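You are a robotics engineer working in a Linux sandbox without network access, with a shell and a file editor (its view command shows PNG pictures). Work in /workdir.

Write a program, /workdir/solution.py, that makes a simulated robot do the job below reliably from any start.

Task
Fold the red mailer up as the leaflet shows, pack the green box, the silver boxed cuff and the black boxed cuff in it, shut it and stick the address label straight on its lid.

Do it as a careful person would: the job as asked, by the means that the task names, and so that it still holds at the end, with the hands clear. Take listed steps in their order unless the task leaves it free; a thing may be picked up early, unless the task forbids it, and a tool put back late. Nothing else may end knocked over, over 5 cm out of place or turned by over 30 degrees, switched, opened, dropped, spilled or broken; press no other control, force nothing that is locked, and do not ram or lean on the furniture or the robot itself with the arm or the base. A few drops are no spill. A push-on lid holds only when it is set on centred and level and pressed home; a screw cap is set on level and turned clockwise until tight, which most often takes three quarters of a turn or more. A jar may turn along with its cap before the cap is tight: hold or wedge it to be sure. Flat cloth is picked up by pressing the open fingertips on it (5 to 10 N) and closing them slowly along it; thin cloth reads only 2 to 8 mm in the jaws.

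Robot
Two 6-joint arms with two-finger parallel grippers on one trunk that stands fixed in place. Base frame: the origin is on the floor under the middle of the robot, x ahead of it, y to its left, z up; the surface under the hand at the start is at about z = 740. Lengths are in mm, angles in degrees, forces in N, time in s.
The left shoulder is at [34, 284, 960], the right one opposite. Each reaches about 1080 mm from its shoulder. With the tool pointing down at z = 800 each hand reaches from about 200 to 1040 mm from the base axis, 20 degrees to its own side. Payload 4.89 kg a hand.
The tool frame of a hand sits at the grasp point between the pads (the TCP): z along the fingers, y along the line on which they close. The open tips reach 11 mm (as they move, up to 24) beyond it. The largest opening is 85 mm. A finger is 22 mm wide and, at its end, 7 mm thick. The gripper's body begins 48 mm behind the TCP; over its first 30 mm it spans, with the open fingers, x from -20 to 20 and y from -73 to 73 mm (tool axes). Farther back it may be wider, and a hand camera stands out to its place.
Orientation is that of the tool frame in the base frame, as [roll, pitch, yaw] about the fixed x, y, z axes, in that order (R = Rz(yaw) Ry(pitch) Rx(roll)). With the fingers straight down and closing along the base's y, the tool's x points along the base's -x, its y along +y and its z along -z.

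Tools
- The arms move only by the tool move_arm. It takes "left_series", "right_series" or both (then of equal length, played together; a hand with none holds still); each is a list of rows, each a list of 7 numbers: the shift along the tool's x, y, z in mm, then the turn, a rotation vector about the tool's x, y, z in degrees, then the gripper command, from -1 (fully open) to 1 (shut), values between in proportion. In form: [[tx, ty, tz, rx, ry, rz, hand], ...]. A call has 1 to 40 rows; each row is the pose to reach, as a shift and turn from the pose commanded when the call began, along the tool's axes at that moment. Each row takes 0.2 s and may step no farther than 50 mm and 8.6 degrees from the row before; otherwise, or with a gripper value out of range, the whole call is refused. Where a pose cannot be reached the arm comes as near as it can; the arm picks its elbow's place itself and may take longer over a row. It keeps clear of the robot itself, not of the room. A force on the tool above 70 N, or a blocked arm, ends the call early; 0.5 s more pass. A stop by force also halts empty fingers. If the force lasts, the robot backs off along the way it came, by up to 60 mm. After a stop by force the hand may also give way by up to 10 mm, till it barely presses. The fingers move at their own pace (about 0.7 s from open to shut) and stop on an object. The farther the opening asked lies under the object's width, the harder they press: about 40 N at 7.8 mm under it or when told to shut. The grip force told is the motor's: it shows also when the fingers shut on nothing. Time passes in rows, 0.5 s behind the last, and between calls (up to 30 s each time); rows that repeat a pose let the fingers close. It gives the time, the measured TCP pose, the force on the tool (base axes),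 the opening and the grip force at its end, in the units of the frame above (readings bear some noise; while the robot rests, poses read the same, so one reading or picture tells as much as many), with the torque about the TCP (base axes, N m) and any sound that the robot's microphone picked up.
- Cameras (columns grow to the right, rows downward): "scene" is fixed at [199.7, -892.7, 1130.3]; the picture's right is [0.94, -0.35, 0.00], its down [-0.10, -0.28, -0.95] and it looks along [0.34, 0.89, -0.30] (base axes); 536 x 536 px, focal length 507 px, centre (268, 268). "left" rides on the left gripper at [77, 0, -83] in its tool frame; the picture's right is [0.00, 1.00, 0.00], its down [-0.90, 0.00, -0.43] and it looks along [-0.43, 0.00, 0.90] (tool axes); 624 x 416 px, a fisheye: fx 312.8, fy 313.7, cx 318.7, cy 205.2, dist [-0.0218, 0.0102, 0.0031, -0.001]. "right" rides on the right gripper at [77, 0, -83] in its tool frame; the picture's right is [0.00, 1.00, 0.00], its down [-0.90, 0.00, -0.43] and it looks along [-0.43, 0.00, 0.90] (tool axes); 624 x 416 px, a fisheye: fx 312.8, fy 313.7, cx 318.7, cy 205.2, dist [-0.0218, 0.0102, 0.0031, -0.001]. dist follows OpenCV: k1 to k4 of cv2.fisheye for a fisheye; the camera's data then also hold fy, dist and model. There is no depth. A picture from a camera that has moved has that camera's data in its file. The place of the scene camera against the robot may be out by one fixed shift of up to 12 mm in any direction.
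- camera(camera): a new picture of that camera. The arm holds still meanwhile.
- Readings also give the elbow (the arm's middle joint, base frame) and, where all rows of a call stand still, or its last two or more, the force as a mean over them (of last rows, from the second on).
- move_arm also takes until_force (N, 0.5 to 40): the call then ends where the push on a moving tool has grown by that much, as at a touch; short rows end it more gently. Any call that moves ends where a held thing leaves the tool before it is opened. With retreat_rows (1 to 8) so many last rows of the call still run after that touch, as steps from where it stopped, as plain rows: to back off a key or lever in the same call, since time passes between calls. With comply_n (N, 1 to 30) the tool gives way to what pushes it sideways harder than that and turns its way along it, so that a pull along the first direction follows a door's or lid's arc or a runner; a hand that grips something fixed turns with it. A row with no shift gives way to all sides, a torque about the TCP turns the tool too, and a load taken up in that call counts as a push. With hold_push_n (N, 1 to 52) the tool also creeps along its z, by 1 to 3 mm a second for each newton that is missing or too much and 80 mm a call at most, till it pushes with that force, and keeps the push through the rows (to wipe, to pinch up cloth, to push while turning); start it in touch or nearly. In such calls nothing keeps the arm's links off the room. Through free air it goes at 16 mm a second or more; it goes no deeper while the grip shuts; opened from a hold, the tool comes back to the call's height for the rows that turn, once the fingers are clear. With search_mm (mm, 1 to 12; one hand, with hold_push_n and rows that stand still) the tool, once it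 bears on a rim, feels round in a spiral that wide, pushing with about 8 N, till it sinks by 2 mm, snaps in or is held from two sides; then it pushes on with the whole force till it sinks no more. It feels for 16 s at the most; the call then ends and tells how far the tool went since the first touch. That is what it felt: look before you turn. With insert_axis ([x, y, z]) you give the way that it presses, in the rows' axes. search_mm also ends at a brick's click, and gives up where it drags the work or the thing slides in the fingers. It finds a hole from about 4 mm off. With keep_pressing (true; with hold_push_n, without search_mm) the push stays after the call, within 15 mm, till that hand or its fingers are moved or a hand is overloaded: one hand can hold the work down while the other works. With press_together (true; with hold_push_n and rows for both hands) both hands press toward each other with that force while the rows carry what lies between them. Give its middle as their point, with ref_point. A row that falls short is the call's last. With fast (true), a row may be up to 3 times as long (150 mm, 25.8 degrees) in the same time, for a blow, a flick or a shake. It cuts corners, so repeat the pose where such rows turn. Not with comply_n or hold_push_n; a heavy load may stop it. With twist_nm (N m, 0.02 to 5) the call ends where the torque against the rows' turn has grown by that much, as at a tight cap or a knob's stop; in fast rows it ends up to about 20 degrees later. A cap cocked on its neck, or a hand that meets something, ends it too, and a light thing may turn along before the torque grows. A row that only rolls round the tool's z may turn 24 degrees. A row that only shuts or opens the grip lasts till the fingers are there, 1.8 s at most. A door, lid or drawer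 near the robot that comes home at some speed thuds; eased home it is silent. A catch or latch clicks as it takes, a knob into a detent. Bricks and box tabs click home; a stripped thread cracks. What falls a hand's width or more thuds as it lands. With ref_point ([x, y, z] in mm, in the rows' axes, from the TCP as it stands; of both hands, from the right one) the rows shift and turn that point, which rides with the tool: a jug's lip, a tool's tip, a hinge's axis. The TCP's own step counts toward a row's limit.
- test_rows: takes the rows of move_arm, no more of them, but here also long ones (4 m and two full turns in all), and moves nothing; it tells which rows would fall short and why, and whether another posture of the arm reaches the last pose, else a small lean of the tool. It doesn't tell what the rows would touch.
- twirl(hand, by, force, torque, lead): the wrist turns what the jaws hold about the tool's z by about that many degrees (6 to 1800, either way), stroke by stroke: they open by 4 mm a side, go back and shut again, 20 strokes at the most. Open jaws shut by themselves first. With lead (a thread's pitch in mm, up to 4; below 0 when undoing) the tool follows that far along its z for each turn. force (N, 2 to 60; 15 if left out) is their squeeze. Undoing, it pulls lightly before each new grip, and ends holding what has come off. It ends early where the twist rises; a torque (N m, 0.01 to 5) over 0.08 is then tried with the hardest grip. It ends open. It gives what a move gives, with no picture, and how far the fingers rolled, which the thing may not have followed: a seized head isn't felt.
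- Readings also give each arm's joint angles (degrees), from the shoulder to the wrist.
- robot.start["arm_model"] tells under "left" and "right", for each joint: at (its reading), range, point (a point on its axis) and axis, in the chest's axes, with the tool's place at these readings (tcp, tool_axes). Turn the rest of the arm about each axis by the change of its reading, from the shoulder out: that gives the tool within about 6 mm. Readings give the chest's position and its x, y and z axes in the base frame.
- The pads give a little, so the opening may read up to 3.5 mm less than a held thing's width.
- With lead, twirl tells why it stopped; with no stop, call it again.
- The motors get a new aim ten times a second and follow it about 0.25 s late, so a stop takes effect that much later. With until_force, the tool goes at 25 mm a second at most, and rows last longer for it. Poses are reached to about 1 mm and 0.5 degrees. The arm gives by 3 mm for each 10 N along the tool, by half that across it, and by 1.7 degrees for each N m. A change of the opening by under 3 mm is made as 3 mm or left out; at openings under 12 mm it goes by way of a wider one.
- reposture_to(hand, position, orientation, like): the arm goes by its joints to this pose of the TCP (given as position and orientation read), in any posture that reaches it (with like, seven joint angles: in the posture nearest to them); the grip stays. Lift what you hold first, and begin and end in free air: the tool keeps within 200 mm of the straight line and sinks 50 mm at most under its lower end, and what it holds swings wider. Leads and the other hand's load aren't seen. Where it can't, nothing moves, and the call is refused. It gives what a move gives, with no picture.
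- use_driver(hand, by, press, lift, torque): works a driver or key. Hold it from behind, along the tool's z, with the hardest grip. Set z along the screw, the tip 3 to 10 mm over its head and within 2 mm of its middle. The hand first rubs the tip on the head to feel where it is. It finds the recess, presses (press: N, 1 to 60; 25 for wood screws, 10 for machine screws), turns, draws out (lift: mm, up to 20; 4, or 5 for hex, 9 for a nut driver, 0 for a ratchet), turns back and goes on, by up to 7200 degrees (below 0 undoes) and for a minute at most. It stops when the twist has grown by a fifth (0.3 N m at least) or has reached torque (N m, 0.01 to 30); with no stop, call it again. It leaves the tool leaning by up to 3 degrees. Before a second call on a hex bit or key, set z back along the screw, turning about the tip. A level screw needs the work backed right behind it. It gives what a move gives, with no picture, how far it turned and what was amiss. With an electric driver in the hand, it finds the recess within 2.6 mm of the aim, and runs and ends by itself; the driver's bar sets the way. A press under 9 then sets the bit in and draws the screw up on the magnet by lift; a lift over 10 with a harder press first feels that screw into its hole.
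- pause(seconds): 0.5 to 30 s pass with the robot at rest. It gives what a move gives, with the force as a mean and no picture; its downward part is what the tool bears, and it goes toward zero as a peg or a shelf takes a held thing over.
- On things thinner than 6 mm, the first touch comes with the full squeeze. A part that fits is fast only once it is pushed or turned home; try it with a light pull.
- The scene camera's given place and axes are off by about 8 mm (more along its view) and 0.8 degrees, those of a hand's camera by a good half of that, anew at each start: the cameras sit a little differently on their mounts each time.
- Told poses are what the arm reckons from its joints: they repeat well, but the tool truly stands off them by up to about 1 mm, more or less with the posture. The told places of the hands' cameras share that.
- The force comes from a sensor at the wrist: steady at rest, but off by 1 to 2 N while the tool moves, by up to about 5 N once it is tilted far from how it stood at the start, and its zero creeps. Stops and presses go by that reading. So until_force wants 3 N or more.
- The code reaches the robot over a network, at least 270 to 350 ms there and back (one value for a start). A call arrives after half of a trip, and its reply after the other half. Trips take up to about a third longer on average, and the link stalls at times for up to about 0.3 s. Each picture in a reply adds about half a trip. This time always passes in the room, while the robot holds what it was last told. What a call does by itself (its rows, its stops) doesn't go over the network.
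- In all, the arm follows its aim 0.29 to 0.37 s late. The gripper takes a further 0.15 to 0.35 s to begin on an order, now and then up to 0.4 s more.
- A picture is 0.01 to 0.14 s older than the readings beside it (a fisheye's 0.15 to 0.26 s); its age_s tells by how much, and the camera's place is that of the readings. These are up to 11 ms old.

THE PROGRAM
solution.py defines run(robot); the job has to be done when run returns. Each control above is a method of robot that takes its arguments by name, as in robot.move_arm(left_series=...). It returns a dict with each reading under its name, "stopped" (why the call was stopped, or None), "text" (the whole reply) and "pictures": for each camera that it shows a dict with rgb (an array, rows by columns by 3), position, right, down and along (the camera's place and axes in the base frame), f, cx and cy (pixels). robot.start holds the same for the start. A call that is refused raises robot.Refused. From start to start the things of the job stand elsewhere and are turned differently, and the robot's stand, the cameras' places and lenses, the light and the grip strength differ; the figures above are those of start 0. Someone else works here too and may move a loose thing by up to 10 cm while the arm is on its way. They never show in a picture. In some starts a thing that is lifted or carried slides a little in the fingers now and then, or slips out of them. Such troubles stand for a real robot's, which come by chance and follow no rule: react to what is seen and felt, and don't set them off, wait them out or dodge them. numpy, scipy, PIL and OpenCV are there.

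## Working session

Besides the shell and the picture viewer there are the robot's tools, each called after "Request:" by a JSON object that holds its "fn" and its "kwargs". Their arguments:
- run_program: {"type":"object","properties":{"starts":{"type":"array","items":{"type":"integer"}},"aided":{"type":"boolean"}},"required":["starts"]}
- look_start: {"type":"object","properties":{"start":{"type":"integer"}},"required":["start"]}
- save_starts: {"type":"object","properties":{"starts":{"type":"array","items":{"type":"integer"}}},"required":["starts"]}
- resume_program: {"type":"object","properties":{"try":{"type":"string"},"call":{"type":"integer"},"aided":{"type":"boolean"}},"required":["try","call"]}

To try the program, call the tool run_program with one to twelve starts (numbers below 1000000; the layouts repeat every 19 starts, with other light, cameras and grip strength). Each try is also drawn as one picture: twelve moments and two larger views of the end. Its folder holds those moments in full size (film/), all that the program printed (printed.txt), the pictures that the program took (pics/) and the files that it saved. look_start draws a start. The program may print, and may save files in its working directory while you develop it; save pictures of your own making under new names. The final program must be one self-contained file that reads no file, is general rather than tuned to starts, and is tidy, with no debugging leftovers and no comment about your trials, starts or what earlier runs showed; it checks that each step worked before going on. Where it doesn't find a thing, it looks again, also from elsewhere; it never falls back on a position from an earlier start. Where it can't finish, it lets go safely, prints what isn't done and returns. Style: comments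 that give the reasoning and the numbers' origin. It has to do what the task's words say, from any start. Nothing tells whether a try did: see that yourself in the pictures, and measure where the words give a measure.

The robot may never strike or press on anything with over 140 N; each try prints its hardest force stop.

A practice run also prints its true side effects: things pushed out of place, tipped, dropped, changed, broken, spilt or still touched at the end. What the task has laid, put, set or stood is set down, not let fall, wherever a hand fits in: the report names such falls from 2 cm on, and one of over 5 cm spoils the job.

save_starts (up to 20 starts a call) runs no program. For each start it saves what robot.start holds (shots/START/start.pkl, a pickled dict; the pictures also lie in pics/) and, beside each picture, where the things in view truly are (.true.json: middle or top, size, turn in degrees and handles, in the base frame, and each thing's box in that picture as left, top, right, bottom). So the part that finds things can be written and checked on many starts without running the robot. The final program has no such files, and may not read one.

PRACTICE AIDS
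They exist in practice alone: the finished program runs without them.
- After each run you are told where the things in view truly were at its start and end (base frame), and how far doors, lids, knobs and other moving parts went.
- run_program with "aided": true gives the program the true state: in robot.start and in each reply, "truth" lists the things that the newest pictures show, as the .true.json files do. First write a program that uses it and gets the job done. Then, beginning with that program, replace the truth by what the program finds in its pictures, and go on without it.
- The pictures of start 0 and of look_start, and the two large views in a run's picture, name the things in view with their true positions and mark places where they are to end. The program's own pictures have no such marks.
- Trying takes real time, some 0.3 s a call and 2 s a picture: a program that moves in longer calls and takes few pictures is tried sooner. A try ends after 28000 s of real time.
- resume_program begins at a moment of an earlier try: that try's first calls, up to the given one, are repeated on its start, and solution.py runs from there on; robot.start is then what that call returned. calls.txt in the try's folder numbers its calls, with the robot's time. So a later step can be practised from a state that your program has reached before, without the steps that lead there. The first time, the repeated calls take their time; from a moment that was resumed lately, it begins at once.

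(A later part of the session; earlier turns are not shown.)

Request:
{"fn": "run_program", "kwargs": {"starts": [100,101,102,103,104,105,106,107,108,109,110,111]}}

```text
start 100: the program ran to its end; ended at 1114 s after 622 calls; force stops 0; side effects: none; picture: runs/108_start100/film.png
truly, at the start (base frame, mm): red mailer middle [513.0, 19.0, 741.0], turned -84.0 degrees; green box middle [587.0, 360.0, 751.0], turned -177.0 degrees; red mailer inside top [517.0, 20.0, 743.0], turned -84.0 degrees; boxed cuff middle [721.0, -211.0, 774.0], turned 14.0 degrees; boxed cuff middle [587.0, -350.0, 774.0], turned 19.0 degrees; address label middle [763.0, 298.0, 815.0], turned -88.0 degrees; red mailer left back ear middle [603.0, 170.0, 741.0], turned to 0.0 degrees (shut 90.0, open 0.0); red mailer left inner wall middle [488.0, 256.0, 741.0], turned to 0.0 degrees (shut 90.0, open 0.0); red mailer left wall top middle [493.0, 214.0, 741.0], turned to 0.0 degrees (shut 90.0, open 0.0); red mailer left outer wall middle [497.0, 172.0, 741.0], turned to -0.0 degrees (shut 90.0, open 0.0); red mailer right wall top middle [534.0, -175.0, 741.0], turned to 0.0 degrees (shut 90.0, open 0.0); red mailer right inner wall middle [539.0, -217.0, 741.0], turned to 0.0 degrees (shut 90.0, open 0.0); red mailer left lid wing middle [709.0, 173.0, 741.0], turned to 0.0 degrees (shut 90.0, open 0.0); red mailer right outer wall middle [530.0, -133.0, 741.0], turned to -0.0 degrees (shut 90.0, open 0.0); label feeder middle [796.0, 299.0, 777.0], turned -88.0 degrees; red mailer right front ear middle [424.0, -131.0, 741.0], turned to -0.0 degrees (shut 90.0, open 0.0)
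truly, at the end (base frame, mm): red mailer middle [508.0, -79.0, 741.0], turned -88.0 degrees; address label middle [510.0, -104.0, 820.0], turned -89.0 degrees; red mailer right wall top middle [511.0, -189.0, 820.0], turned to 93.7 degrees (shut 90.0, open 0.0); red mailer lid middle [509.0, -79.0, 818.0], turned to 91.5 degrees (shut 90.0, open 0.0); red mailer right lid wing middle [513.0, -181.0, 788.0], turned to 89.3 degrees (shut 90.0, open 0.0); red mailer right inner wall middle [511.0, -185.0, 781.0], turned to 85.8 degrees (shut 90.0, open 0.0); red mailer right outer wall middle [512.0, -193.0, 781.0], turned to 89.7 degrees (shut 90.0, open 0.0); red mailer back wall middle [574.0, -77.0, 781.0], turned to 90.6 degrees (shut 90.0, open 0.0); red mailer tuck flap middle [445.0, -81.0, 780.0], turned to 88.2 degrees (shut 90.0, open 0.0); red mailer front wall middle [441.0, -81.0, 781.0], turned to 89.4 degrees (shut 90.0, open 0.0); red mailer left wall top middle [505.0, 31.0, 820.0], turned to 92.8 degrees (shut 90.0, open 0.0); red mailer left lid wing middle [507.0, 23.0, 788.0], turned to 89.3 degrees (shut 90.0, open 0.0); red mailer left inner wall middle [505.0, 27.0, 781.0], turned to 86.7 degrees (shut 90.0, open 0.0); red mailer left outer wall middle [505.0, 34.0, 781.0], turned to 89.7 degrees (shut 90.0, open 0.0); label feeder middle [796.0, 299.0, 777.0], turned -88.0 degrees
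truly, parts that move: red mailer left back ear turns from 90 (shut) to 0 (open) degrees: 0 at the start, -78.9 to 164.6 on the way, 89.6 at the end; red mailer left inner wall turns from 90 (shut) to 0 (open) degrees: 0 at the start, 0 to 109.6 on the way, 86.7 at the end; red mailer left wall top turns from 90 (shut) to 0 (open) degrees: 0 at the start, 0 to 99.2 on the way, 92.8 at the end; red mailer left outer wall turns from 90 (shut) to 0 (open) degrees: -0 at the start, -0 to 90.3 on the way, 89.7 at the end; red mailer right wall top turns from 90 (shut) to 0 (open) degrees: 0 at the start, 0 to 94.4 on the way, 93.7 at the end; red mailer right inner wall turns from 90 (shut) to 0 (open) degrees: 0 at the start, 0 to 110.8 on the way, 85.8 at the end; red mailer left lid wing turns from 90 (shut) to 0 (open) degrees: 0 at the start, 0 to 167.9 on the way, 89.3 at the end; red mailer right outer wall turns from 90 (shut) to 0 (open) degrees: -0 at the start, -0 to 90.3 on the way, 89.7 at the end
The mailer is folded, packed, shut and labelled.

start 101: the program ran to its end; ended at 1119 s after 630 calls; force stops 0; side effects: none; picture: runs/108_start101/film.png
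truly, at the start (base frame, mm): red mailer middle [340.0, 24.0, 741.0], turned -101.0 degrees; green box middle [358.0, 446.0, 751.0], turned -142.0 degrees; red mailer inside top [344.0, 23.0, 743.0], turned -101.0 degrees; boxed cuff middle [720.0, -99.0, 774.0], turned -102.0 degrees; boxed cuff middle [538.0, -266.0, 774.0], turned -115.0 degrees; address label middle [562.0, 357.0, 815.0], turned -81.0 degrees; label feeder middle [594.0, 362.0, 777.0], turned -81.0 degrees; red mailer left lid wing middle [572.0, 114.0, 741.0], turned to 0.0 degrees (shut 90.0, open 0.0); red mailer left back ear middle [469.0, 142.0, 741.0], turned to 0.0 degrees (shut 90.0, open 0.0); red mailer left inner wall middle [385.0, 258.0, 741.0], turned to 0.0 degrees (shut 90.0, open 0.0); red mailer left wall top middle [377.0, 216.0, 741.0], turned to 0.0 degrees (shut 90.0, open 0.0); red mailer right lid wing middle [523.0, -145.0, 741.0], turned to 0.0 degrees (shut 90.0, open 0.0); red mailer tuck flap middle [646.0, -34.0, 741.0], turned to -0.0 degrees (shut 90.0, open 0.0); red mailer left outer wall middle [369.0, 174.0, 741.0], turned to -0.0 degrees (shut 90.0, open 0.0); red mailer lid middle [547.0, -15.0, 741.0], turned to -0.0 degrees (shut 90.0, open 0.0); red mailer right back ear middle [417.0, -133.0, 741.0], turned to 0.0 degrees (shut 90.0, open 0.0)
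truly, at the end (base frame, mm): address label middle [504.0, -105.0, 820.0], turned -88.0 degrees; red mailer right wall top middle [506.0, -190.0, 820.0], turned to 94.1 degrees (shut 90.0, open 0.0); red mailer lid middle [505.0, -80.0, 818.0], turned to 91.5 degrees (shut 90.0, open 0.0); red mailer right lid wing middle [507.0, -182.0, 788.0], turned to 89.3 degrees (shut 90.0, open 0.0); red mailer right inner wall middle [506.0, -186.0, 781.0], turned to 85.4 degrees (shut 90.0, open 0.0); red mailer right outer wall middle [506.0, -193.0, 781.0], turned to 89.7 degrees (shut 90.0, open 0.0); red mailer back wall middle [571.0, -79.0, 781.0], turned to 90.6 degrees (shut 90.0, open 0.0); red mailer tuck flap middle [441.0, -80.0, 780.0], turned to 88.2 degrees (shut 90.0, open 0.0); red mailer front wall middle [438.0, -81.0, 781.0], turned to 89.4 degrees (shut 90.0, open 0.0); red mailer left wall top middle [503.0, 30.0, 820.0], turned to 92.9 degrees (shut 90.0, open 0.0); red mailer left lid wing middle [505.0, 23.0, 788.0], turned to 89.3 degrees (shut 90.0, open 0.0); red mailer left inner wall middle [503.0, 27.0, 781.0], turned to 86.6 degrees (shut 90.0, open 0.0); red mailer left outer wall middle [503.0, 34.0, 781.0], turned to 89.7 degrees (shut 90.0, open 0.0); label feeder middle [594.0, 362.0, 777.0], turned -82.0 degrees; mailer leaflet middle [898.0, 42.0, 873.0], turned -86.0 degrees
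truly, parts that move: red mailer left lid wing turns from 90 (shut) to 0 (open) degrees: 0 at the start, 0 to 166.7 on the way, 89.3 at the end; red mailer left back ear turns from 90 (shut) to 0 (open) degrees: 0 at the start, -78.8 to 162.5 on the way, 89.6 at the end; red mailer left inner wall turns from 90 (shut) to 0 (open) degrees: 0 at the start, 0 to 105.4 on the way, 86.6 at the end; red mailer left wall top turns from 90 (shut) to 0 (open) degrees: 0 at the start, 0 to 99.1 on the way, 92.9 at the end; red mailer right lid wing turns from 90 (shut) to 0 (open) degrees: 0 at the start, -19.1 to 169.8 on the way, 89.3 at the end; red mailer tuck flap turns from 90 (shut) to 0 (open) degrees: -0 at the start, -0 to 115.9 on the way, 88.2 at the end; red mailer left outer wall turns from 90 (shut) to 0 (open) degrees: -0 at the start, -0 to 90.3 on the way, 89.7 at the end; red mailer lid turns from 90 (shut) to 0 (open) degrees: -0 at the start, -61.1 to 91.5 on the way, 91.5 at the end
The mailer is folded, packed, shut and labelled.

start 102: the program ran to its end; ended at 151 s after 92 calls; force stops 0; side effects: po mailer is still touched; picture: runs/108_start102/film.png
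truly, at the start (base frame, mm): red mailer middle [484.0, 76.0, 741.0], turned -85.0 degrees; green box middle [442.0, 461.0, 751.0], turned -111.0 degrees; red mailer inside top [488.0, 76.0, 743.0], turned -85.0 degrees; boxed cuff middle [604.0, -258.0, 774.0], turned 51.0 degrees; boxed cuff middle [756.0, -280.0, 774.0], turned 56.0 degrees; address label middle [608.0, 394.0, 815.0], turned -69.0 degrees; label feeder middle [639.0, 406.0, 777.0], turned -69.0 degrees; red mailer right wall top middle [501.0, -119.0, 741.0], turned to 0.0 degrees (shut 90.0, open 0.0); red mailer right outer wall middle [497.0, -76.0, 741.0], turned to -0.0 degrees (shut 90.0, open 0.0); red mailer right back ear middle [600.0, -54.0, 741.0], turned to 0.0 degrees (shut 90.0, open 0.0); red mailer right inner wall middle [505.0, -161.0, 741.0], turned to 0.0 degrees (shut 90.0, open 0.0); red mailer left inner wall middle [463.0, 313.0, 741.0], turned to 0.0 degrees (shut 90.0, open 0.0); red mailer right front ear middle [392.0, -73.0, 741.0], turned to -0.0 degrees (shut 90.0, open 0.0); red mailer right lid wing middle [705.0, -37.0, 741.0], turned to 0.0 degrees (shut 90.0, open 0.0); red mailer left wall top middle [466.0, 271.0, 741.0], turned to 0.0 degrees (shut 90.0, open 0.0); red mailer left back ear middle [576.0, 225.0, 741.0], turned to 0.0 degrees (shut 90.0, open 0.0)
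truly, at the end (base frame, mm): red mailer middle [485.0, 77.0, 741.0], turned -83.0 degrees; green box middle [442.0, 461.0, 751.0], turned -111.0 degrees; red mailer inside top [489.0, 78.0, 743.0], turned -83.0 degrees; boxed cuff middle [540.0, -631.0, 774.0], turned 0.0 degrees; boxed cuff middle [689.0, -630.0, 774.0], turned -1.0 degrees; address label middle [608.0, 394.0, 815.0], turned -69.0 degrees; red mailer front wall middle [380.0, 65.0, 742.0], turned to 0.0 degrees (shut 90.0, open 0.0); red mailer right lid wing middle [709.0, -22.0, 761.0], turned to 40.0 degrees (shut 90.0, open 0.0); red mailer left front ear middle [365.0, 204.0, 742.0], turned to 0.0 degrees (shut 90.0, open 0.0); red mailer left outer wall middle [467.0, 229.0, 742.0], turned to 0.0 degrees (shut 90.0, open 0.0); red mailer back wall middle [591.0, 90.0, 741.0], turned to -0.0 degrees (shut 90.0, open 0.0); red mailer lid middle [694.0, 102.0, 742.0], turned to 0.0 degrees (shut 90.0, open 0.0); red mailer right front ear middle [398.0, -74.0, 742.0], turned to 0.0 degrees (shut 90.0, open 0.0); red mailer right back ear middle [606.0, -50.0, 742.0], turned to 0.0 degrees (shut 90.0, open 0.0); red mailer left wall top middle [462.0, 272.0, 742.0], turned to -0.0 degrees (shut 90.0, open 0.0); red mailer right outer wall middle [503.0, -75.0, 742.0], turned to 0.0 degrees (shut 90.0, open 0.0)
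truly, parts that move: red mailer right wall top turns from 90 (shut) to 0 (open) degrees: 0 at the start, 0 to 0 on the way, -0 at the end; red mailer right outer wall turns from 90 (shut) to 0 (open) degrees: -0 at the start, -0 to -0 on the way, 0 at the end; red mailer right back ear turns from 90 (shut) to 0 (open) degrees: 0 at the start, 0 to 0 on the way, 0 at the end; red mailer right inner wall turns from 90 (shut) to 0 (open) degrees: 0 at the start, 0 to 0 on the way, -0 at the end; red mailer left inner wall turns from 90 (shut) to 0 (open) degrees: 0 at the start, 0 to 0 on the way, 0 at the end; red mailer right front ear turns from 90 (shut) to 0 (open) degrees: -0 at the start, -0 to -0 on the way, 0 at the end; red mailer right lid wing turns from 90 (shut) to 0 (open) degrees: 0 at the start, 0 to 72.7 on the way, 40 at the end; red mailer left wall top turns from 90 (shut) to 0 (open) degrees: 0 at the start, 0 to 0 on the way, -0 at the end
raise_back: the right hand missed the card
Stopped: the right hand cannot reach its goal. Not done: fold the mailer, pack it, shut it, stick the label on.

start 103: the program ran to its end; ended at 1225 s after 648 calls; force stops 1, the hardest at 70 N; side effects: none; picture: runs/108_start103/film.png
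truly, at the start (base frame, mm): red mailer middle [398.0, 69.0, 741.0], turned -110.0 degrees; green box middle [373.0, 382.0, 751.0], turned 106.0 degrees; red mailer inside top [401.0, 67.0, 743.0], turned -110.0 degrees; boxed cuff middle [654.0, -167.0, 774.0], turned -14.0 degrees; boxed cuff middle [561.0, -337.0, 774.0], turned 150.0 degrees; address label middle [583.0, 359.0, 815.0], turned -103.0 degrees; red mailer right lid wing middle [551.0, -127.0, 741.0], turned to 0.0 degrees (shut 90.0, open 0.0); label feeder middle [616.0, 352.0, 777.0], turned -103.0 degrees; red mailer tuck flap middle [690.0, -37.0, 741.0], turned to -0.0 degrees (shut 90.0, open 0.0); red mailer left inner wall middle [478.0, 293.0, 741.0], turned to 0.0 degrees (shut 90.0, open 0.0); red mailer lid middle [596.0, -3.0, 741.0], turned to -0.0 degrees (shut 90.0, open 0.0); red mailer left wall top middle [464.0, 253.0, 741.0], turned to 0.0 degrees (shut 90.0, open 0.0); red mailer left back ear middle [544.0, 165.0, 741.0], turned to 0.0 degrees (shut 90.0, open 0.0); red mailer left outer wall middle [449.0, 213.0, 741.0], turned to -0.0 degrees (shut 90.0, open 0.0); red mailer right back ear middle [448.0, -99.0, 741.0], turned to 0.0 degrees (shut 90.0, open 0.0); red mailer left lid wing middle [640.0, 121.0, 741.0], turned to 0.0 degrees (shut 90.0, open 0.0)
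truly, at the end (base frame, mm): address label middle [504.0, -101.0, 820.0], turned -89.0 degrees; red mailer right wall top middle [507.0, -186.0, 820.0], turned to 93.4 degrees (shut 90.0, open 0.0); red mailer lid middle [507.0, -76.0, 818.0], turned to 91.5 degrees (shut 90.0, open 0.0); red mailer right lid wing middle [508.0, -178.0, 788.0], turned to 89.3 degrees (shut 90.0, open 0.0); red mailer right inner wall middle [507.0, -182.0, 781.0], turned to 86.0 degrees (shut 90.0, open 0.0); red mailer right outer wall middle [507.0, -190.0, 781.0], turned to 89.7 degrees (shut 90.0, open 0.0); red mailer back wall middle [572.0, -75.0, 781.0], turned to 90.6 degrees (shut 90.0, open 0.0); red mailer tuck flap middle [442.0, -77.0, 780.0], turned to 88.2 degrees (shut 90.0, open 0.0); red mailer front wall middle [439.0, -77.0, 781.0], turned to 89.4 degrees (shut 90.0, open 0.0); red mailer left wall top middle [505.0, 34.0, 820.0], turned to 93.0 degrees (shut 90.0, open 0.0); red mailer left lid wing middle [507.0, 26.0, 788.0], turned to 89.3 degrees (shut 90.0, open 0.0); red mailer left inner wall middle [505.0, 30.0, 781.0], turned to 86.5 degrees (shut 90.0, open 0.0); red mailer left outer wall middle [505.0, 37.0, 781.0], turned to 89.7 degrees (shut 90.0, open 0.0); label feeder middle [616.0, 352.0, 777.0], turned -103.0 degrees
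truly, parts that move: red mailer right lid wing turns from 90 (shut) to 0 (open) degrees: 0 at the start, -20 to 169 on the way, 89.3 at the end; red mailer tuck flap turns from 90 (shut) to 0 (open) degrees: -0 at the start, -0 to 114 on the way, 88.2 at the end; red mailer left inner wall turns from 90 (shut) to 0 (open) degrees: 0 at the start, 0 to 107.7 on the way, 86.5 at the end; red mailer lid turns from 90 (shut) to 0 (open) degrees: -0 at the start, -59.3 to 91.5 on the way, 91.5 at the end; red mailer left wall top turns from 90 (shut) to 0 (open) degrees: 0 at the start, 0 to 99 on the way, 93 at the end; red mailer left back ear turns from 90 (shut) to 0 (open) degrees: 0 at the start, -37.9 to 164.5 on the way, 89.6 at the end; red mailer left outer wall turns from 90 (shut) to 0 (open) degrees: -0 at the start, -0 to 90.3 on the way, 89.7 at the end; red mailer right back ear turns from 90 (shut) to 0 (open) degrees: 0 at the start, -77 to 158.2 on the way, 89.6 at the end
raise_front: stopped in row 37 (right hand): the force on the tool passed its limit at 70 N (the readings are from after the stop); the commanded pose is now the measured one
raise_front: creases out of place: {'front': 60}
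The mailer is folded, packed, shut and labelled.

start 104: the program ran to its end; ended at 1203 s after 677 calls; force stops 0; side effects: none; picture: runs/108_start104/film.png
truly, at the start (base frame, mm): red mailer middle [384.0, -28.0, 741.0], turned -95.0 degrees; green box middle [304.0, 323.0, 751.0], turned -159.0 degrees; red mailer inside top [388.0, -28.0, 743.0], turned -95.0 degrees; boxed cuff middle [571.0, -386.0, 774.0], turned 15.0 degrees; boxed cuff middle [318.0, -381.0, 774.0], turned -151.0 degrees; address label middle [547.0, 260.0, 815.0], turned -72.0 degrees; label feeder middle [579.0, 270.0, 777.0], turned -72.0 degrees; red mailer right back ear middle [475.0, -177.0, 741.0], turned to 0.0 degrees (shut 90.0, open 0.0); red mailer right lid wing middle [582.0, -178.0, 741.0], turned to 0.0 degrees (shut 90.0, open 0.0); red mailer left back ear middle [501.0, 102.0, 741.0], turned to 0.0 degrees (shut 90.0, open 0.0); red mailer right wall top middle [366.0, -223.0, 741.0], turned to 0.0 degrees (shut 90.0, open 0.0); red mailer right outer wall middle [370.0, -180.0, 741.0], turned to -0.0 degrees (shut 90.0, open 0.0); red mailer right inner wall middle [362.0, -265.0, 741.0], turned to 0.0 degrees (shut 90.0, open 0.0); red mailer left inner wall middle [406.0, 209.0, 741.0], turned to 0.0 degrees (shut 90.0, open 0.0); red mailer left wall top middle [402.0, 167.0, 741.0], turned to 0.0 degrees (shut 90.0, open 0.0); red mailer left lid wing middle [606.0, 85.0, 741.0], turned to 0.0 degrees (shut 90.0, open 0.0)
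truly, at the end (base frame, mm): address label middle [506.0, -105.0, 820.0], turned -86.0 degrees; red mailer right wall top middle [510.0, -191.0, 820.0], turned to 94.2 degrees (shut 90.0, open 0.0); red mailer lid middle [505.0, -81.0, 818.0], turned to 91.5 degrees (shut 90.0, open 0.0); red mailer right lid wing middle [511.0, -183.0, 788.0], turned to 89.3 degrees (shut 90.0, open 0.0); red mailer right inner wall middle [510.0, -187.0, 781.0], turned to 85.3 degrees (shut 90.0, open 0.0); red mailer right outer wall middle [510.0, -194.0, 781.0], turned to 89.7 degrees (shut 90.0, open 0.0); red mailer back wall middle [570.0, -77.0, 781.0], turned to 90.6 degrees (shut 90.0, open 0.0); red mailer tuck flap middle [441.0, -84.0, 780.0], turned to 88.2 degrees (shut 90.0, open 0.0); red mailer front wall middle [437.0, -84.0, 781.0], turned to 89.4 degrees (shut 90.0, open 0.0); red mailer left wall top middle [498.0, 29.0, 820.0], turned to 92.9 degrees (shut 90.0, open 0.0); red mailer left lid wing middle [501.0, 21.0, 788.0], turned to 89.3 degrees (shut 90.0, open 0.0); red mailer left inner wall middle [499.0, 25.0, 781.0], turned to 86.6 degrees (shut 90.0, open 0.0); red mailer left outer wall middle [498.0, 33.0, 781.0], turned to 89.7 degrees (shut 90.0, open 0.0); label feeder middle [579.0, 270.0, 777.0], turned -73.0 degrees; mailer leaflet middle [894.0, -80.0, 873.0], turned -87.0 degrees
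truly, parts that move: red mailer right back ear turns from 90 (shut) to 0 (open) degrees: 0 at the start, -78.8 to 158.6 on the way, 89.6 at the end; red mailer right lid wing turns from 90 (shut) to 0 (open) degrees: 0 at the start, -18.3 to 170.3 on the way, 89.3 at the end; red mailer left back ear turns from 90 (shut) to 0 (open) degrees: 0 at the start, -40.2 to 164.3 on the way, 89.6 at the end; red mailer right wall top turns from 90 (shut) to 0 (open) degrees: 0 at the start, 0 to 94.8 on the way, 94.2 at the end; red mailer right outer wall turns from 90 (shut) to 0 (open) degrees: -0 at the start, -0 to 90.3 on the way, 89.7 at the end; red mailer right inner wall turns from 90 (shut) to 0 (open) degrees: 0 at the start, 0 to 110.8 on the way, 85.3 at the end; red mailer left inner wall turns from 90 (shut) to 0 (open) degrees: 0 at the start, 0 to 106.5 on the way, 86.6 at the end; red mailer left wall top turns from 90 (shut) to 0 (open) degrees: 0 at the start, 0 to 99.1 on the way, 92.9 at the end
The mailer is folded, packed, shut and labelled.

start 105: the program ran to its end; ended at 1164 s after 652 calls; force stops 0; side effects: none; picture: runs/108_start105/film.png
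truly, at the start (base frame, mm): red mailer middle [361.0, 38.0, 741.0], turned -86.0 degrees; green box middle [432.0, 396.0, 751.0], turned 25.0 degrees; red mailer inside top [365.0, 38.0, 743.0], turned -86.0 degrees; boxed cuff middle [677.0, -226.0, 774.0], turned -75.0 degrees; boxed cuff middle [404.0, -318.0, 774.0], turned -76.0 degrees; address label middle [588.0, 347.0, 815.0], turned -97.0 degrees; label feeder middle [621.0, 343.0, 777.0], turned -97.0 degrees; red mailer right back ear middle [476.0, -94.0, 741.0], turned to 0.0 degrees (shut 90.0, open 0.0); red mailer right lid wing middle [581.0, -78.0, 741.0], turned to 0.0 degrees (shut 90.0, open 0.0); red mailer right wall top middle [375.0, -158.0, 741.0], turned to 0.0 degrees (shut 90.0, open 0.0); red mailer right inner wall middle [379.0, -200.0, 741.0], turned to 0.0 degrees (shut 90.0, open 0.0); red mailer right outer wall middle [372.0, -115.0, 741.0], turned to -0.0 degrees (shut 90.0, open 0.0); red mailer left lid wing middle [561.0, 185.0, 741.0], turned to 0.0 degrees (shut 90.0, open 0.0); red mailer lid middle [571.0, 53.0, 741.0], turned to -0.0 degrees (shut 90.0, open 0.0); red mailer back wall middle [467.0, 46.0, 741.0], turned to -0.0 degrees (shut 90.0, open 0.0); red mailer tuck flap middle [671.0, 61.0, 741.0], turned to -0.0 degrees (shut 90.0, open 0.0)
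truly, at the end (base frame, mm): address label middle [505.0, -109.0, 820.0], turned -88.0 degrees; red mailer right wall top middle [507.0, -194.0, 820.0], turned to 94.5 degrees (shut 90.0, open 0.0); red mailer lid middle [505.0, -84.0, 818.0], turned to 91.5 degrees (shut 90.0, open 0.0); red mailer right lid wing middle [508.0, -186.0, 788.0], turned to 89.3 degrees (shut 90.0, open 0.0); red mailer right inner wall middle [507.0, -190.0, 781.0], turned to 84.9 degrees (shut 90.0, open 0.0); red mailer right outer wall middle [507.0, -198.0, 781.0], turned to 89.7 degrees (shut 90.0, open 0.0); red mailer back wall middle [571.0, -83.0, 781.0], turned to 90.6 degrees (shut 90.0, open 0.0); red mailer tuck flap middle [441.0, -85.0, 780.0], turned to 88.2 degrees (shut 90.0, open 0.0); red mailer front wall middle [438.0, -85.0, 781.0], turned to 89.4 degrees (shut 90.0, open 0.0); red mailer left wall top middle [502.0, 26.0, 820.0], turned to 92.7 degrees (shut 90.0, open 0.0); red mailer left lid wing middle [504.0, 18.0, 788.0], turned to 90.8 degrees (shut 90.0, open 0.0); red mailer left inner wall middle [502.0, 22.0, 781.0], turned to 86.8 degrees (shut 90.0, open 0.0); red mailer left outer wall middle [502.0, 29.0, 781.0], turned to 89.7 degrees (shut 90.0, open 0.0); label feeder middle [621.0, 343.0, 777.0], turned -97.0 degrees; mailer leaflet middle [895.0, 25.0, 873.0], turned -88.0 degrees
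truly, parts that move: red mailer right back ear turns from 90 (shut) to 0 (open) degrees: 0 at the start, -78.8 to 160.9 on the way, 89.6 at the end; red mailer right lid wing turns from 90 (shut) to 0 (open) degrees: 0 at the start, -19.4 to 170.4 on the way, 89.3 at the end; red mailer right wall top turns from 90 (shut) to 0 (open) degrees: 0 at the start, 0 to 94.8 on the way, 94.5 at the end; red mailer right inner wall turns from 90 (shut) to 0 (open) degrees: 0 at the start, 0 to 110.8 on the way, 84.9 at the end; red mailer right outer wall turns from 90 (shut) to 0 (open) degrees: -0 at the start, -0 to 90.3 on the way, 89.7 at the end; red mailer left lid wing turns from 90 (shut) to 0 (open) degrees: 0 at the start, 0 to 168.8 on the way, 90.8 at the end; red mailer lid turns from 90 (shut) to 0 (open) degrees: -0 at the start, -60.7 to 91.5 on the way, 91.5 at the end; red mailer back wall turns from 90 (shut) to 0 (open) degrees: -0 at the start, -0 to 162.2 on the way, 90.6 at the end
fold_tuck: creases out of place: {'tuck': 27}
The mailer is folded, packed, shut and labelled.

start 106: the program ran to its end; ended at 1090 s after 609 calls; force stops 0; side effects: none; picture: runs/108_start106/film.png
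truly, at the start (base frame, mm): red mailer middle [437.0, -4.0, 741.0], turned -101.0 degrees; green box middle [396.0, 329.0, 751.0], turned 152.0 degrees; red mailer inside top [441.0, -5.0, 743.0], turned -101.0 degrees; boxed cuff middle [596.0, -295.0, 774.0], turned 2.0 degrees; boxed cuff middle [716.0, -250.0, 774.0], turned 167.0 degrees; address label middle [692.0, 261.0, 815.0], turned -74.0 degrees; red mailer left inner wall middle [482.0, 229.0, 741.0], turned to 0.0 degrees (shut 90.0, open 0.0); red mailer left wall top middle [474.0, 188.0, 741.0], turned to 0.0 degrees (shut 90.0, open 0.0); red mailer left outer wall middle [466.0, 146.0, 741.0], turned to -0.0 degrees (shut 90.0, open 0.0); red mailer left back ear middle [567.0, 113.0, 741.0], turned to 0.0 degrees (shut 90.0, open 0.0); label feeder middle [724.0, 270.0, 777.0], turned -74.0 degrees; red mailer left front ear middle [361.0, 153.0, 741.0], turned to -0.0 degrees (shut 90.0, open 0.0); red mailer left lid wing middle [669.0, 85.0, 741.0], turned to 0.0 degrees (shut 90.0, open 0.0); red mailer right lid wing middle [619.0, -174.0, 741.0], turned to 0.0 degrees (shut 90.0, open 0.0); red mailer back wall middle [541.0, -25.0, 741.0], turned to -0.0 degrees (shut 90.0, open 0.0); red mailer right back ear middle [513.0, -162.0, 741.0], turned to 0.0 degrees (shut 90.0, open 0.0)
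truly, at the end (base frame, mm): red mailer middle [504.0, -78.0, 741.0], turned -90.0 degrees; address label middle [504.0, -104.0, 820.0], turned -89.0 degrees; red mailer right wall top middle [503.0, -189.0, 820.0], turned to 94.3 degrees (shut 90.0, open 0.0); red mailer lid middle [504.0, -78.0, 818.0], turned to 91.5 degrees (shut 90.0, open 0.0); red mailer right lid wing middle [504.0, -181.0, 788.0], turned to 89.3 degrees (shut 90.0, open 0.0); red mailer right inner wall middle [503.0, -185.0, 781.0], turned to 85.2 degrees (shut 90.0, open 0.0); red mailer right outer wall middle [503.0, -192.0, 781.0], turned to 89.7 degrees (shut 90.0, open 0.0); red mailer back wall middle [570.0, -79.0, 781.0], turned to 90.6 degrees (shut 90.0, open 0.0); red mailer tuck flap middle [440.0, -78.0, 780.0], turned to 88.2 degrees (shut 90.0, open 0.0); red mailer front wall middle [437.0, -78.0, 781.0], turned to 89.4 degrees (shut 90.0, open 0.0); red mailer left wall top middle [505.0, 32.0, 820.0], turned to 93.0 degrees (shut 90.0, open 0.0); red mailer left lid wing middle [506.0, 24.0, 788.0], turned to 89.3 degrees (shut 90.0, open 0.0); red mailer left inner wall middle [505.0, 28.0, 781.0], turned to 86.5 degrees (shut 90.0, open 0.0); red mailer left outer wall middle [505.0, 35.0, 781.0], turned to 89.7 degrees (shut 90.0, open 0.0); label feeder middle [724.0, 270.0, 777.0], turned -74.0 degrees; mailer leaflet middle [940.0, -35.0, 873.0], turned -85.0 degrees
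truly, parts that move: red mailer left inner wall turns from 90 (shut) to 0 (open) degrees: 0 at the start, 0 to 102.3 on the way, 86.5 at the end; red mailer left wall top turns from 90 (shut) to 0 (open) degrees: 0 at the start, 0 to 98.9 on the way, 93 at the end; red mailer left outer wall turns from 90 (shut) to 0 (open) degrees: -0 at the start, -0 to 90.3 on the way, 89.7 at the end; red mailer left back ear turns from 90 (shut) to 0 (open) degrees: 0 at the start, -78.8 to 164.4 on the way, 89.6 at the end; red mailer left front ear turns from 90 (shut) to 0 (open) degrees: -0 at the start, -78.8 to 166.4 on the way, 89.6 at the end; red mailer left lid wing turns from 90 (shut) to 0 (open) degrees: 0 at the start, 0 to 166 on the way, 89.3 at the end; red mailer right lid wing turns from 90 (shut) to 0 (open) degrees: 0 at the start, -19.1 to 170.6 on the way, 89.3 at the end; red mailer back wall turns from 90 (shut) to 0 (open) degrees: -0 at the start, -0 to 162.3 on the way, 90.6 at the end
The mailer is folded, packed, shut and labelled.

start 107: the program ran to its end; ended at 1243 s after 677 calls; force stops 1, the hardest at 77 N; side effects: none; picture: runs/108_start107/film.png
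truly, at the start (base frame, mm): red mailer middle [475.0, 83.0, 741.0], turned -69.0 degrees; green box middle [483.0, 493.0, 751.0], turned -173.0 degrees; red mailer inside top [478.0, 84.0, 743.0], turned -69.0 degrees; boxed cuff middle [719.0, -143.0, 774.0], turned -84.0 degrees; boxed cuff middle [551.0, -240.0, 774.0], turned 25.0 degrees; address label middle [689.0, 390.0, 815.0], turned -84.0 degrees; red mailer right wall top middle [546.0, -100.0, 741.0], turned to 0.0 degrees (shut 90.0, open 0.0); red mailer right outer wall middle [531.0, -60.0, 741.0], turned to -0.0 degrees (shut 90.0, open 0.0); red mailer right inner wall middle [562.0, -139.0, 741.0], turned to 0.0 degrees (shut 90.0, open 0.0); red mailer right back ear middle [624.0, -9.0, 741.0], turned to 0.0 degrees (shut 90.0, open 0.0); red mailer right front ear middle [429.0, -86.0, 741.0], turned to -0.0 degrees (shut 90.0, open 0.0); red mailer left back ear middle [521.0, 251.0, 741.0], turned to 0.0 degrees (shut 90.0, open 0.0); red mailer left wall top middle [403.0, 265.0, 741.0], turned to 0.0 degrees (shut 90.0, open 0.0); red mailer left outer wall middle [419.0, 225.0, 741.0], turned to -0.0 degrees (shut 90.0, open 0.0); red mailer left inner wall middle [387.0, 304.0, 741.0], turned to 0.0 degrees (shut 90.0, open 0.0); red mailer right lid wing middle [719.0, 37.0, 741.0], turned to 0.0 degrees (shut 90.0, open 0.0)
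truly, at the end (base frame, mm): address label middle [504.0, -102.0, 820.0], turned -88.0 degrees; red mailer right wall top middle [505.0, -186.0, 820.0], turned to 93.4 degrees (shut 90.0, open 0.0); red mailer lid middle [505.0, -76.0, 818.0], turned to 91.5 degrees (shut 90.0, open 0.0); red mailer right lid wing middle [507.0, -178.0, 788.0], turned to 89.4 degrees (shut 90.0, open 0.0); red mailer right inner wall middle [505.0, -182.0, 781.0], turned to 86.1 degrees (shut 90.0, open 0.0); red mailer right outer wall middle [505.0, -189.0, 781.0], turned to 89.7 degrees (shut 90.0, open 0.0); red mailer back wall middle [570.0, -75.0, 781.0], turned to 90.6 degrees (shut 90.0, open 0.0); red mailer tuck flap middle [440.0, -77.0, 780.0], turned to 88.2 degrees (shut 90.0, open 0.0); red mailer front wall middle [437.0, -77.0, 781.0], turned to 89.4 degrees (shut 90.0, open 0.0); red mailer left wall top middle [503.0, 34.0, 820.0], turned to 93.0 degrees (shut 90.0, open 0.0); red mailer left lid wing middle [505.0, 26.0, 788.0], turned to 89.3 degrees (shut 90.0, open 0.0); red mailer left inner wall middle [503.0, 30.0, 781.0], turned to 86.4 degrees (shut 90.0, open 0.0); red mailer left outer wall middle [503.0, 38.0, 781.0], turned to 89.7 degrees (shut 90.0, open 0.0); label feeder middle [721.0, 394.0, 777.0], turned -84.0 degrees
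truly, parts that move: red mailer right wall top turns from 90 (shut) to 0 (open) degrees: 0 at the start, 0 to 94.8 on the way, 93.4 at the end; red mailer right outer wall turns from 90 (shut) to 0 (open) degrees: -0 at the start, -0 to 90.3 on the way, 89.7 at the end; red mailer right inner wall turns from 90 (shut) to 0 (open) degrees: 0 at the start, 0 to 110.6 on the way, 86.1 at the end; red mailer right back ear turns from 90 (shut) to 0 (open) degrees: 0 at the start, -78.8 to 161.6 on the way, 89.6 at the end; red mailer right front ear turns from 90 (shut) to 0 (open) degrees: -0 at the start, -78.8 to 164.3 on the way, 89.6 at the end; red mailer left back ear turns from 90 (shut) to 0 (open) degrees: 0 at the start, -78.8 to 165.3 on the way, 89.6 at the end; red mailer left wall top turns from 90 (shut) to 0 (open) degrees: 0 at the start, 0 to 99 on the way, 93 at the end; red mailer left outer wall turns from 90 (shut) to 0 (open) degrees: -0 at the start, -0 to 90.3 on the way, 89.7 at the end
raise_back: stopped in row 16 (right hand): the force on the tool passed its limit at 77 N (the readings are from after the stop); the commanded pose is now the measured one
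raise_back: creases out of place: {'back': -1, 'right wing': 43}
The mailer is folded, packed, shut and labelled.

start 108: the program ran to its end; ended at 1267 s after 716 calls; force stops 2, the hardest at 70 N; side effects: none; picture: runs/108_start108/film.png
truly, at the start (base frame, mm): red mailer middle [466.0, 92.0, 741.0], turned -99.0 degrees; green box middle [406.0, 416.0, 751.0], turned -115.0 degrees; red mailer inside top [469.0, 92.0, 743.0], turned -99.0 degrees; boxed cuff middle [611.0, -147.0, 774.0], turned -9.0 degrees; boxed cuff middle [808.0, -237.0, 774.0], turned -97.0 degrees; address label middle [641.0, 377.0, 815.0], turned -109.0 degrees; label feeder middle [672.0, 366.0, 777.0], turned -109.0 degrees; red mailer right lid wing middle [652.0, -72.0, 741.0], turned to 0.0 degrees (shut 90.0, open 0.0); red mailer right back ear middle [546.0, -63.0, 741.0], turned to 0.0 degrees (shut 90.0, open 0.0); red mailer right inner wall middle [427.0, -143.0, 741.0], turned to 0.0 degrees (shut 90.0, open 0.0); red mailer right wall top middle [434.0, -101.0, 741.0], turned to 0.0 degrees (shut 90.0, open 0.0); red mailer left inner wall middle [504.0, 327.0, 741.0], turned to 0.0 degrees (shut 90.0, open 0.0); red mailer left back ear middle [591.0, 214.0, 741.0], turned to 0.0 degrees (shut 90.0, open 0.0); red mailer right outer wall middle [441.0, -59.0, 741.0], turned to -0.0 degrees (shut 90.0, open 0.0); red mailer left lid wing middle [695.0, 188.0, 741.0], turned to 0.0 degrees (shut 90.0, open 0.0); red mailer left wall top middle [497.0, 285.0, 741.0], turned to 0.0 degrees (shut 90.0, open 0.0)
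truly, at the end (base frame, mm): address label middle [504.0, -99.0, 820.0], turned -89.0 degrees; red mailer right wall top middle [504.0, -185.0, 820.0], turned to 93.3 degrees (shut 90.0, open 0.0); red mailer lid middle [504.0, -75.0, 818.0], turned to 91.5 degrees (shut 90.0, open 0.0); red mailer right lid wing middle [505.0, -178.0, 788.0], turned to 89.3 degrees (shut 90.0, open 0.0); red mailer right inner wall middle [504.0, -182.0, 781.0], turned to 86.1 degrees (shut 90.0, open 0.0); red mailer right outer wall middle [504.0, -189.0, 781.0], turned to 89.7 degrees (shut 90.0, open 0.0); red mailer back wall middle [569.0, -75.0, 781.0], turned to 90.6 degrees (shut 90.0, open 0.0); red mailer tuck flap middle [440.0, -75.0, 780.0], turned to 88.2 degrees (shut 90.0, open 0.0); red mailer front wall middle [436.0, -75.0, 781.0], turned to 89.4 degrees (shut 90.0, open 0.0); red mailer left wall top middle [503.0, 35.0, 820.0], turned to 92.2 degrees (shut 90.0, open 0.0); red mailer left lid wing middle [505.0, 27.0, 788.0], turned to 89.3 degrees (shut 90.0, open 0.0); red mailer left inner wall middle [503.0, 31.0, 781.0], turned to 87.3 degrees (shut 90.0, open 0.0); red mailer left outer wall middle [503.0, 38.0, 781.0], turned to 89.7 degrees (shut 90.0, open 0.0); label feeder middle [671.0, 366.0, 777.0], turned -109.0 degrees
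truly, parts that move: red mailer right lid wing turns from 90 (shut) to 0 (open) degrees: 0 at the start, -18.5 to 168.7 on the way, 89.3 at the end; red mailer right back ear turns from 90 (shut) to 0 (open) degrees: 0 at the start, -78.8 to 158.4 on the way, 89.6 at the end; red mailer right inner wall turns from 90 (shut) to 0 (open) degrees: 0 at the start, 0 to 110.7 on the way, 86.1 at the end; red mailer right wall top turns from 90 (shut) to 0 (open) degrees: 0 at the start, 0 to 94.7 on the way, 93.3 at the end; red mailer left inner wall turns from 90 (shut) to 0 (open) degrees: 0 at the start, 0 to 103.1 on the way, 87.3 at the end; red mailer left back ear turns from 90 (shut) to 0 (open) degrees: 0 at the start, -78.8 to 163.9 on the way, 89.6 at the end; red mailer right outer wall turns from 90 (shut) to 0 (open) degrees: -0 at the start, -0 to 90.3 on the way, 89.7 at the end; red mailer left lid wing turns from 90 (shut) to 0 (open) degrees: 0 at the start, 0 to 167.8 on the way, 89.3 at the end
raise_front: stopped in row 37 (right hand): the force on the tool passed its limit at 70 N (the readings are from after the stop); the commanded pose is now the measured one
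raise_front: creases out of place: {'front': 61}
fold_side: stopped in row 7 (left hand): the force on the tool passed its limit at 70 N (the readings are from after the stop); the commanded pose is now the measured one
the black boxed cuff slipped out
The mailer is folded, packed, shut and labelled.

start 109: the program ran to its end; ended at 1262 s after 671 calls; force stops 1, the hardest at 70 N; side effects: none; picture: runs/108_start109/film.png
truly, at the start (base frame, mm): red mailer middle [434.0, 114.0, 741.0], turned -101.0 degrees; green box middle [336.0, 371.0, 751.0], turned -71.0 degrees; red mailer inside top [438.0, 113.0, 743.0], turned -101.0 degrees; boxed cuff middle [572.0, -170.0, 774.0], turned 127.0 degrees; boxed cuff middle [528.0, -321.0, 774.0], turned -136.0 degrees; address label middle [628.0, 382.0, 815.0], turned -79.0 degrees; label feeder middle [660.0, 388.0, 777.0], turned -79.0 degrees; red mailer right back ear middle [509.0, -44.0, 741.0], turned to 0.0 degrees (shut 90.0, open 0.0); red mailer right lid wing middle [614.0, -57.0, 741.0], turned to 0.0 degrees (shut 90.0, open 0.0); red mailer left inner wall middle [480.0, 347.0, 741.0], turned to 0.0 degrees (shut 90.0, open 0.0); red mailer left back ear middle [564.0, 231.0, 741.0], turned to 0.0 degrees (shut 90.0, open 0.0); red mailer left lid wing middle [666.0, 202.0, 741.0], turned to 0.0 degrees (shut 90.0, open 0.0); red mailer left wall top middle [472.0, 306.0, 741.0], turned to 0.0 degrees (shut 90.0, open 0.0); red mailer right outer wall middle [404.0, -36.0, 741.0], turned to -0.0 degrees (shut 90.0, open 0.0); red mailer right wall top middle [395.0, -78.0, 741.0], turned to 0.0 degrees (shut 90.0, open 0.0); red mailer right inner wall middle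 [387.0, -120.0, 741.0], turned to 0.0 degrees (shut 90.0, open 0.0)
truly, at the end (base frame, mm): red mailer middle [507.0, -76.0, 741.0], turned -91.0 degrees; address label middle [507.0, -101.0, 820.0], turned -90.0 degrees; red mailer right wall top middle [506.0, -186.0, 820.0], turned to 93.4 degrees (shut 90.0, open 0.0); red mailer lid middle [508.0, -76.0, 818.0], turned to 91.5 degrees (shut 90.0, open 0.0); red mailer right lid wing middle [507.0, -179.0, 788.0], turned to 89.3 degrees (shut 90.0, open 0.0); red mailer right inner wall middle [506.0, -183.0, 781.0], turned to 86.1 degrees (shut 90.0, open 0.0); red mailer right outer wall middle [506.0, -190.0, 781.0], turned to 89.7 degrees (shut 90.0, open 0.0); red mailer back wall middle [573.0, -77.0, 781.0], turned to 90.6 degrees (shut 90.0, open 0.0); red mailer tuck flap middle [443.0, -76.0, 780.0], turned to 88.2 degrees (shut 90.0, open 0.0); red mailer front wall middle [440.0, -76.0, 781.0], turned to 89.4 degrees (shut 90.0, open 0.0); red mailer left wall top middle [508.0, 34.0, 820.0], turned to 92.7 degrees (shut 90.0, open 0.0); red mailer left lid wing middle [509.0, 26.0, 788.0], turned to 89.3 degrees (shut 90.0, open 0.0); red mailer left inner wall middle [508.0, 30.0, 781.0], turned to 86.8 degrees (shut 90.0, open 0.0); red mailer left outer wall middle [508.0, 37.0, 781.0], turned to 89.7 degrees (shut 90.0, open 0.0); label feeder middle [660.0, 388.0, 777.0], turned -79.0 degrees
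truly, parts that move: red mailer right back ear turns from 90 (shut) to 0 (open) degrees: 0 at the start, -78.8 to 161 on the way, 89.6 at the end; red mailer right lid wing turns from 90 (shut) to 0 (open) degrees: 0 at the start, -19.4 to 170.1 on the way, 89.3 at the end; red mailer left inner wall turns from 90 (shut) to 0 (open) degrees: 0 at the start, 0 to 105.6 on the way, 86.8 at the end; red mailer left back ear turns from 90 (shut) to 0 (open) degrees: 0 at the start, -78.8 to 165.8 on the way, 89.6 at the end; red mailer left lid wing turns from 90 (shut) to 0 (open) degrees: 0 at the start, 0 to 168.6 on the way, 89.3 at the end; red mailer left wall top turns from 90 (shut) to 0 (open) degrees: 0 at the start, 0 to 99.2 on the way, 92.7 at the end; red mailer right outer wall turns from 90 (shut) to 0 (open) degrees: -0 at the start, -0 to 90.3 on the way, 89.7 at the end; red mailer right wall top turns from 90 (shut) to 0 (open) degrees: 0 at the start, 0 to 94.8 on the way, 93.4 at the end
raise_front: stopped in row 37 (right hand): the force on the tool passed its limit at 70 N (the readings are from after the stop); the commanded pose is now the measured one
raise_front: creases out of place: {'front': 62}
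The mailer is folded, packed, shut and labelled.

start 110: the program ran to its end; ended at 1195 s after 663 calls; force stops 1, the hardest at 70 N; side effects: none; picture: runs/108_start110/film.png
truly, at the start (base frame, mm): red mailer middle [425.0, 14.0, 741.0], turned -80.0 degrees; green box middle [415.0, 380.0, 751.0], turned -72.0 degrees; red mailer inside top [429.0, 14.0, 743.0], turned -80.0 degrees; boxed cuff middle [688.0, -419.0, 774.0], turned 96.0 degrees; boxed cuff middle [712.0, -228.0, 774.0], turned -120.0 degrees; address label middle [648.0, 276.0, 815.0], turned -69.0 degrees; red mailer right inner wall middle [468.0, -221.0, 741.0], turned to 0.0 degrees (shut 90.0, open 0.0); red mailer right wall top middle [460.0, -179.0, 741.0], turned to 0.0 degrees (shut 90.0, open 0.0); red mailer right back ear middle [553.0, -106.0, 741.0], turned to 0.0 degrees (shut 90.0, open 0.0); red mailer right outer wall middle [453.0, -137.0, 741.0], turned to -0.0 degrees (shut 90.0, open 0.0); red mailer right lid wing middle [656.0, -78.0, 741.0], turned to 0.0 degrees (shut 90.0, open 0.0); red mailer left back ear middle [503.0, 170.0, 741.0], turned to 0.0 degrees (shut 90.0, open 0.0); red mailer left lid wing middle [609.0, 181.0, 741.0], turned to 0.0 degrees (shut 90.0, open 0.0); label feeder middle [679.0, 288.0, 777.0], turned -69.0 degrees; red mailer left outer wall middle [398.0, 164.0, 741.0], turned to -0.0 degrees (shut 90.0, open 0.0); red mailer left wall top middle [390.0, 206.0, 741.0], turned to 0.0 degrees (shut 90.0, open 0.0)
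truly, at the end (base frame, mm): address label middle [504.0, -101.0, 820.0], turned -89.0 degrees; red mailer right wall top middle [502.0, -186.0, 820.0], turned to 94.4 degrees (shut 90.0, open 0.0); red mailer lid middle [504.0, -76.0, 818.0], turned to 91.5 degrees (shut 90.0, open 0.0); red mailer right lid wing middle [504.0, -179.0, 788.0], turned to 89.3 degrees (shut 90.0, open 0.0); red mailer right inner wall middle [502.0, -183.0, 781.0], turned to 85.1 degrees (shut 90.0, open 0.0); red mailer right outer wall middle [502.0, -190.0, 781.0], turned to 89.7 degrees (shut 90.0, open 0.0); red mailer back wall middle [570.0, -77.0, 781.0], turned to 90.6 degrees (shut 90.0, open 0.0); red mailer tuck flap middle [440.0, -75.0, 780.0], turned to 88.2 degrees (shut 90.0, open 0.0); red mailer front wall middle [437.0, -75.0, 781.0], turned to 89.4 degrees (shut 90.0, open 0.0); red mailer left wall top middle [505.0, 34.0, 820.0], turned to 92.9 degrees (shut 90.0, open 0.0); red mailer left lid wing middle [507.0, 26.0, 788.0], turned to 89.3 degrees (shut 90.0, open 0.0); red mailer left inner wall middle [505.0, 30.0, 781.0], turned to 86.6 degrees (shut 90.0, open 0.0); red mailer left outer wall middle [505.0, 37.0, 781.0], turned to 89.7 degrees (shut 90.0, open 0.0); label feeder middle [679.0, 288.0, 777.0], turned -69.0 degrees
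truly, parts that move: red mailer right inner wall turns from 90 (shut) to 0 (open) degrees: 0 at the start, 0 to 110.7 on the way, 85.1 at the end; red mailer right wall top turns from 90 (shut) to 0 (open) degrees: 0 at the start, 0 to 94.9 on the way, 94.4 at the end; red mailer right back ear turns from 90 (shut) to 0 (open) degrees: 0 at the start, -78.8 to 159 on the way, 89.6 at the end; red mailer right outer wall turns from 90 (shut) to 0 (open) degrees: -0 at the start, -0 to 90.3 on the way, 89.7 at the end; red mailer right lid wing turns from 90 (shut) to 0 (open) degrees: 0 at the start, -19.5 to 169.3 on the way, 89.3 at the end; red mailer left back ear turns from 90 (shut) to 0 (open) degrees: 0 at the start, -78.8 to 164.3 on the way, 89.6 at the end; red mailer left lid wing turns from 90 (shut) to 0 (open) degrees: 0 at the start, 0 to 168.1 on the way, 89.3 at the end; red mailer left outer wall turns from 90 (shut) to 0 (open) degrees: -0 at the start, -0 to 90.3 on the way, 89.7 at the end
fold_side: stopped in row 7 (left hand): the force on the tool passed its limit at 70 N (the readings are from after the stop); the commanded pose is now the measured one
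the green box slipped out
The mailer is folded, packed, shut and labelled.

start 111: the program ran to its end; ended at 876 s after 537 calls; force stops 0; side effects: none; picture: runs/108_start111/film.png
truly, at the start (base frame, mm): red mailer middle [520.0, 25.0, 741.0], turned -84.0 degrees; green box middle [539.0, 394.0, 751.0], turned -62.0 degrees; red mailer inside top [524.0, 25.0, 743.0], turned -84.0 degrees; boxed cuff middle [827.0, -272.0, 774.0], turned 99.0 degrees; boxed cuff middle [610.0, -350.0, 774.0], turned -69.0 degrees; address label middle [749.0, 339.0, 815.0], turned -126.0 degrees; label feeder middle [776.0, 320.0, 777.0], turned -126.0 degrees; red mailer left back ear middle [608.0, 176.0, 741.0], turned to 0.0 degrees (shut 90.0, open 0.0); red mailer left lid wing middle [714.0, 179.0, 741.0], turned to 0.0 degrees (shut 90.0, open 0.0); red mailer right inner wall middle [546.0, -212.0, 741.0], turned to 0.0 degrees (shut 90.0, open 0.0); red mailer left inner wall middle [493.0, 262.0, 741.0], turned to 0.0 degrees (shut 90.0, open 0.0); red mailer left wall top middle [498.0, 220.0, 741.0], turned to 0.0 degrees (shut 90.0, open 0.0); red mailer right wall top middle [541.0, -170.0, 741.0], turned to 0.0 degrees (shut 90.0, open 0.0); red mailer left outer wall middle [503.0, 177.0, 741.0], turned to -0.0 degrees (shut 90.0, open 0.0); red mailer right outer wall middle [536.0, -127.0, 741.0], turned to -0.0 degrees (shut 90.0, open 0.0); red mailer right back ear middle [639.0, -103.0, 741.0], turned to 0.0 degrees (shut 90.0, open 0.0)
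truly, at the end (base frame, mm): red mailer middle [503.0, -167.0, 741.0], turned -89.0 degrees; green box middle [539.0, 394.0, 751.0], turned -62.0 degrees; red mailer inside top [507.0, -167.0, 743.0], turned -89.0 degrees; boxed cuff middle [689.0, -629.0, 774.0], turned 180.0 degrees; boxed cuff middle [541.0, -630.0, 774.0], turned 0.0 degrees; address label middle [749.0, 339.0, 815.0], turned -126.0 degrees; red mailer left lid wing middle [583.0, -33.0, 883.0], turned to 0.0 degrees (shut 90.0, open 0.0); red mailer right lid wing middle [590.0, -297.0, 882.0], turned to -4.6 degrees (shut 90.0, open 0.0); red mailer tuck flap middle [612.0, -165.0, 980.0], turned to 1.4 degrees (shut 90.0, open 0.0); red mailer left wall top middle [501.0, -56.0, 820.0], turned to 93.5 degrees (shut 90.0, open 0.0); red mailer right wall top middle [505.0, -277.0, 820.0], turned to 94.1 degrees (shut 90.0, open 0.0); red mailer lid middle [586.0, -165.0, 883.0], turned to -16.9 degrees (shut 90.0, open 0.0); red mailer left outer wall middle [501.0, -53.0, 781.0], turned to 89.7 degrees (shut 90.0, open 0.0); red mailer right outer wall middle [505.0, -280.0, 781.0], turned to 89.7 degrees (shut 90.0, open 0.0); red mailer left inner wall middle [501.0, -60.0, 781.0], turned to 86.0 degrees (shut 90.0, open 0.0); red mailer right inner wall middle [504.0, -273.0, 781.0], turned to 85.4 degrees (shut 90.0, open 0.0)
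truly, parts that move: red mailer left back ear turns from 90 (shut) to 0 (open) degrees: 0 at the start, -78.9 to 165 on the way, 89.6 at the end; red mailer left lid wing turns from 90 (shut) to 0 (open) degrees: 0 at the start, 0 to 0 on the way, 0 at the end; red mailer right inner wall turns from 90 (shut) to 0 (open) degrees: 0 at the start, 0 to 110.6 on the way, 85.4 at the end; red mailer left inner wall turns from 90 (shut) to 0 (open) degrees: 0 at the start, 0 to 103.6 on the way, 86 at the end; red mailer left wall top turns from 90 (shut) to 0 (open) degrees: 0 at the start, 0 to 99 on the way, 93.5 at the end; red mailer right wall top turns from 90 (shut) to 0 (open) degrees: 0 at the start, 0 to 94.7 on the way, 94.1 at the end; red mailer left outer wall turns from 90 (shut) to 0 (open) degrees: -0 at the start, -0 to 90.3 on the way, 89.7 at the end; red mailer right outer wall turns from 90 (shut) to 0 (open) degrees: -0 at the start, -0 to 90.3 on the way, 89.7 at the end
put_in: the left hand cannot reach its goal
put_in: the green box is out of reach
put_in: the green box is out of reach
Stopped: put_in does not succeed. Not done: pack it, shut it, stick the label on.
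```

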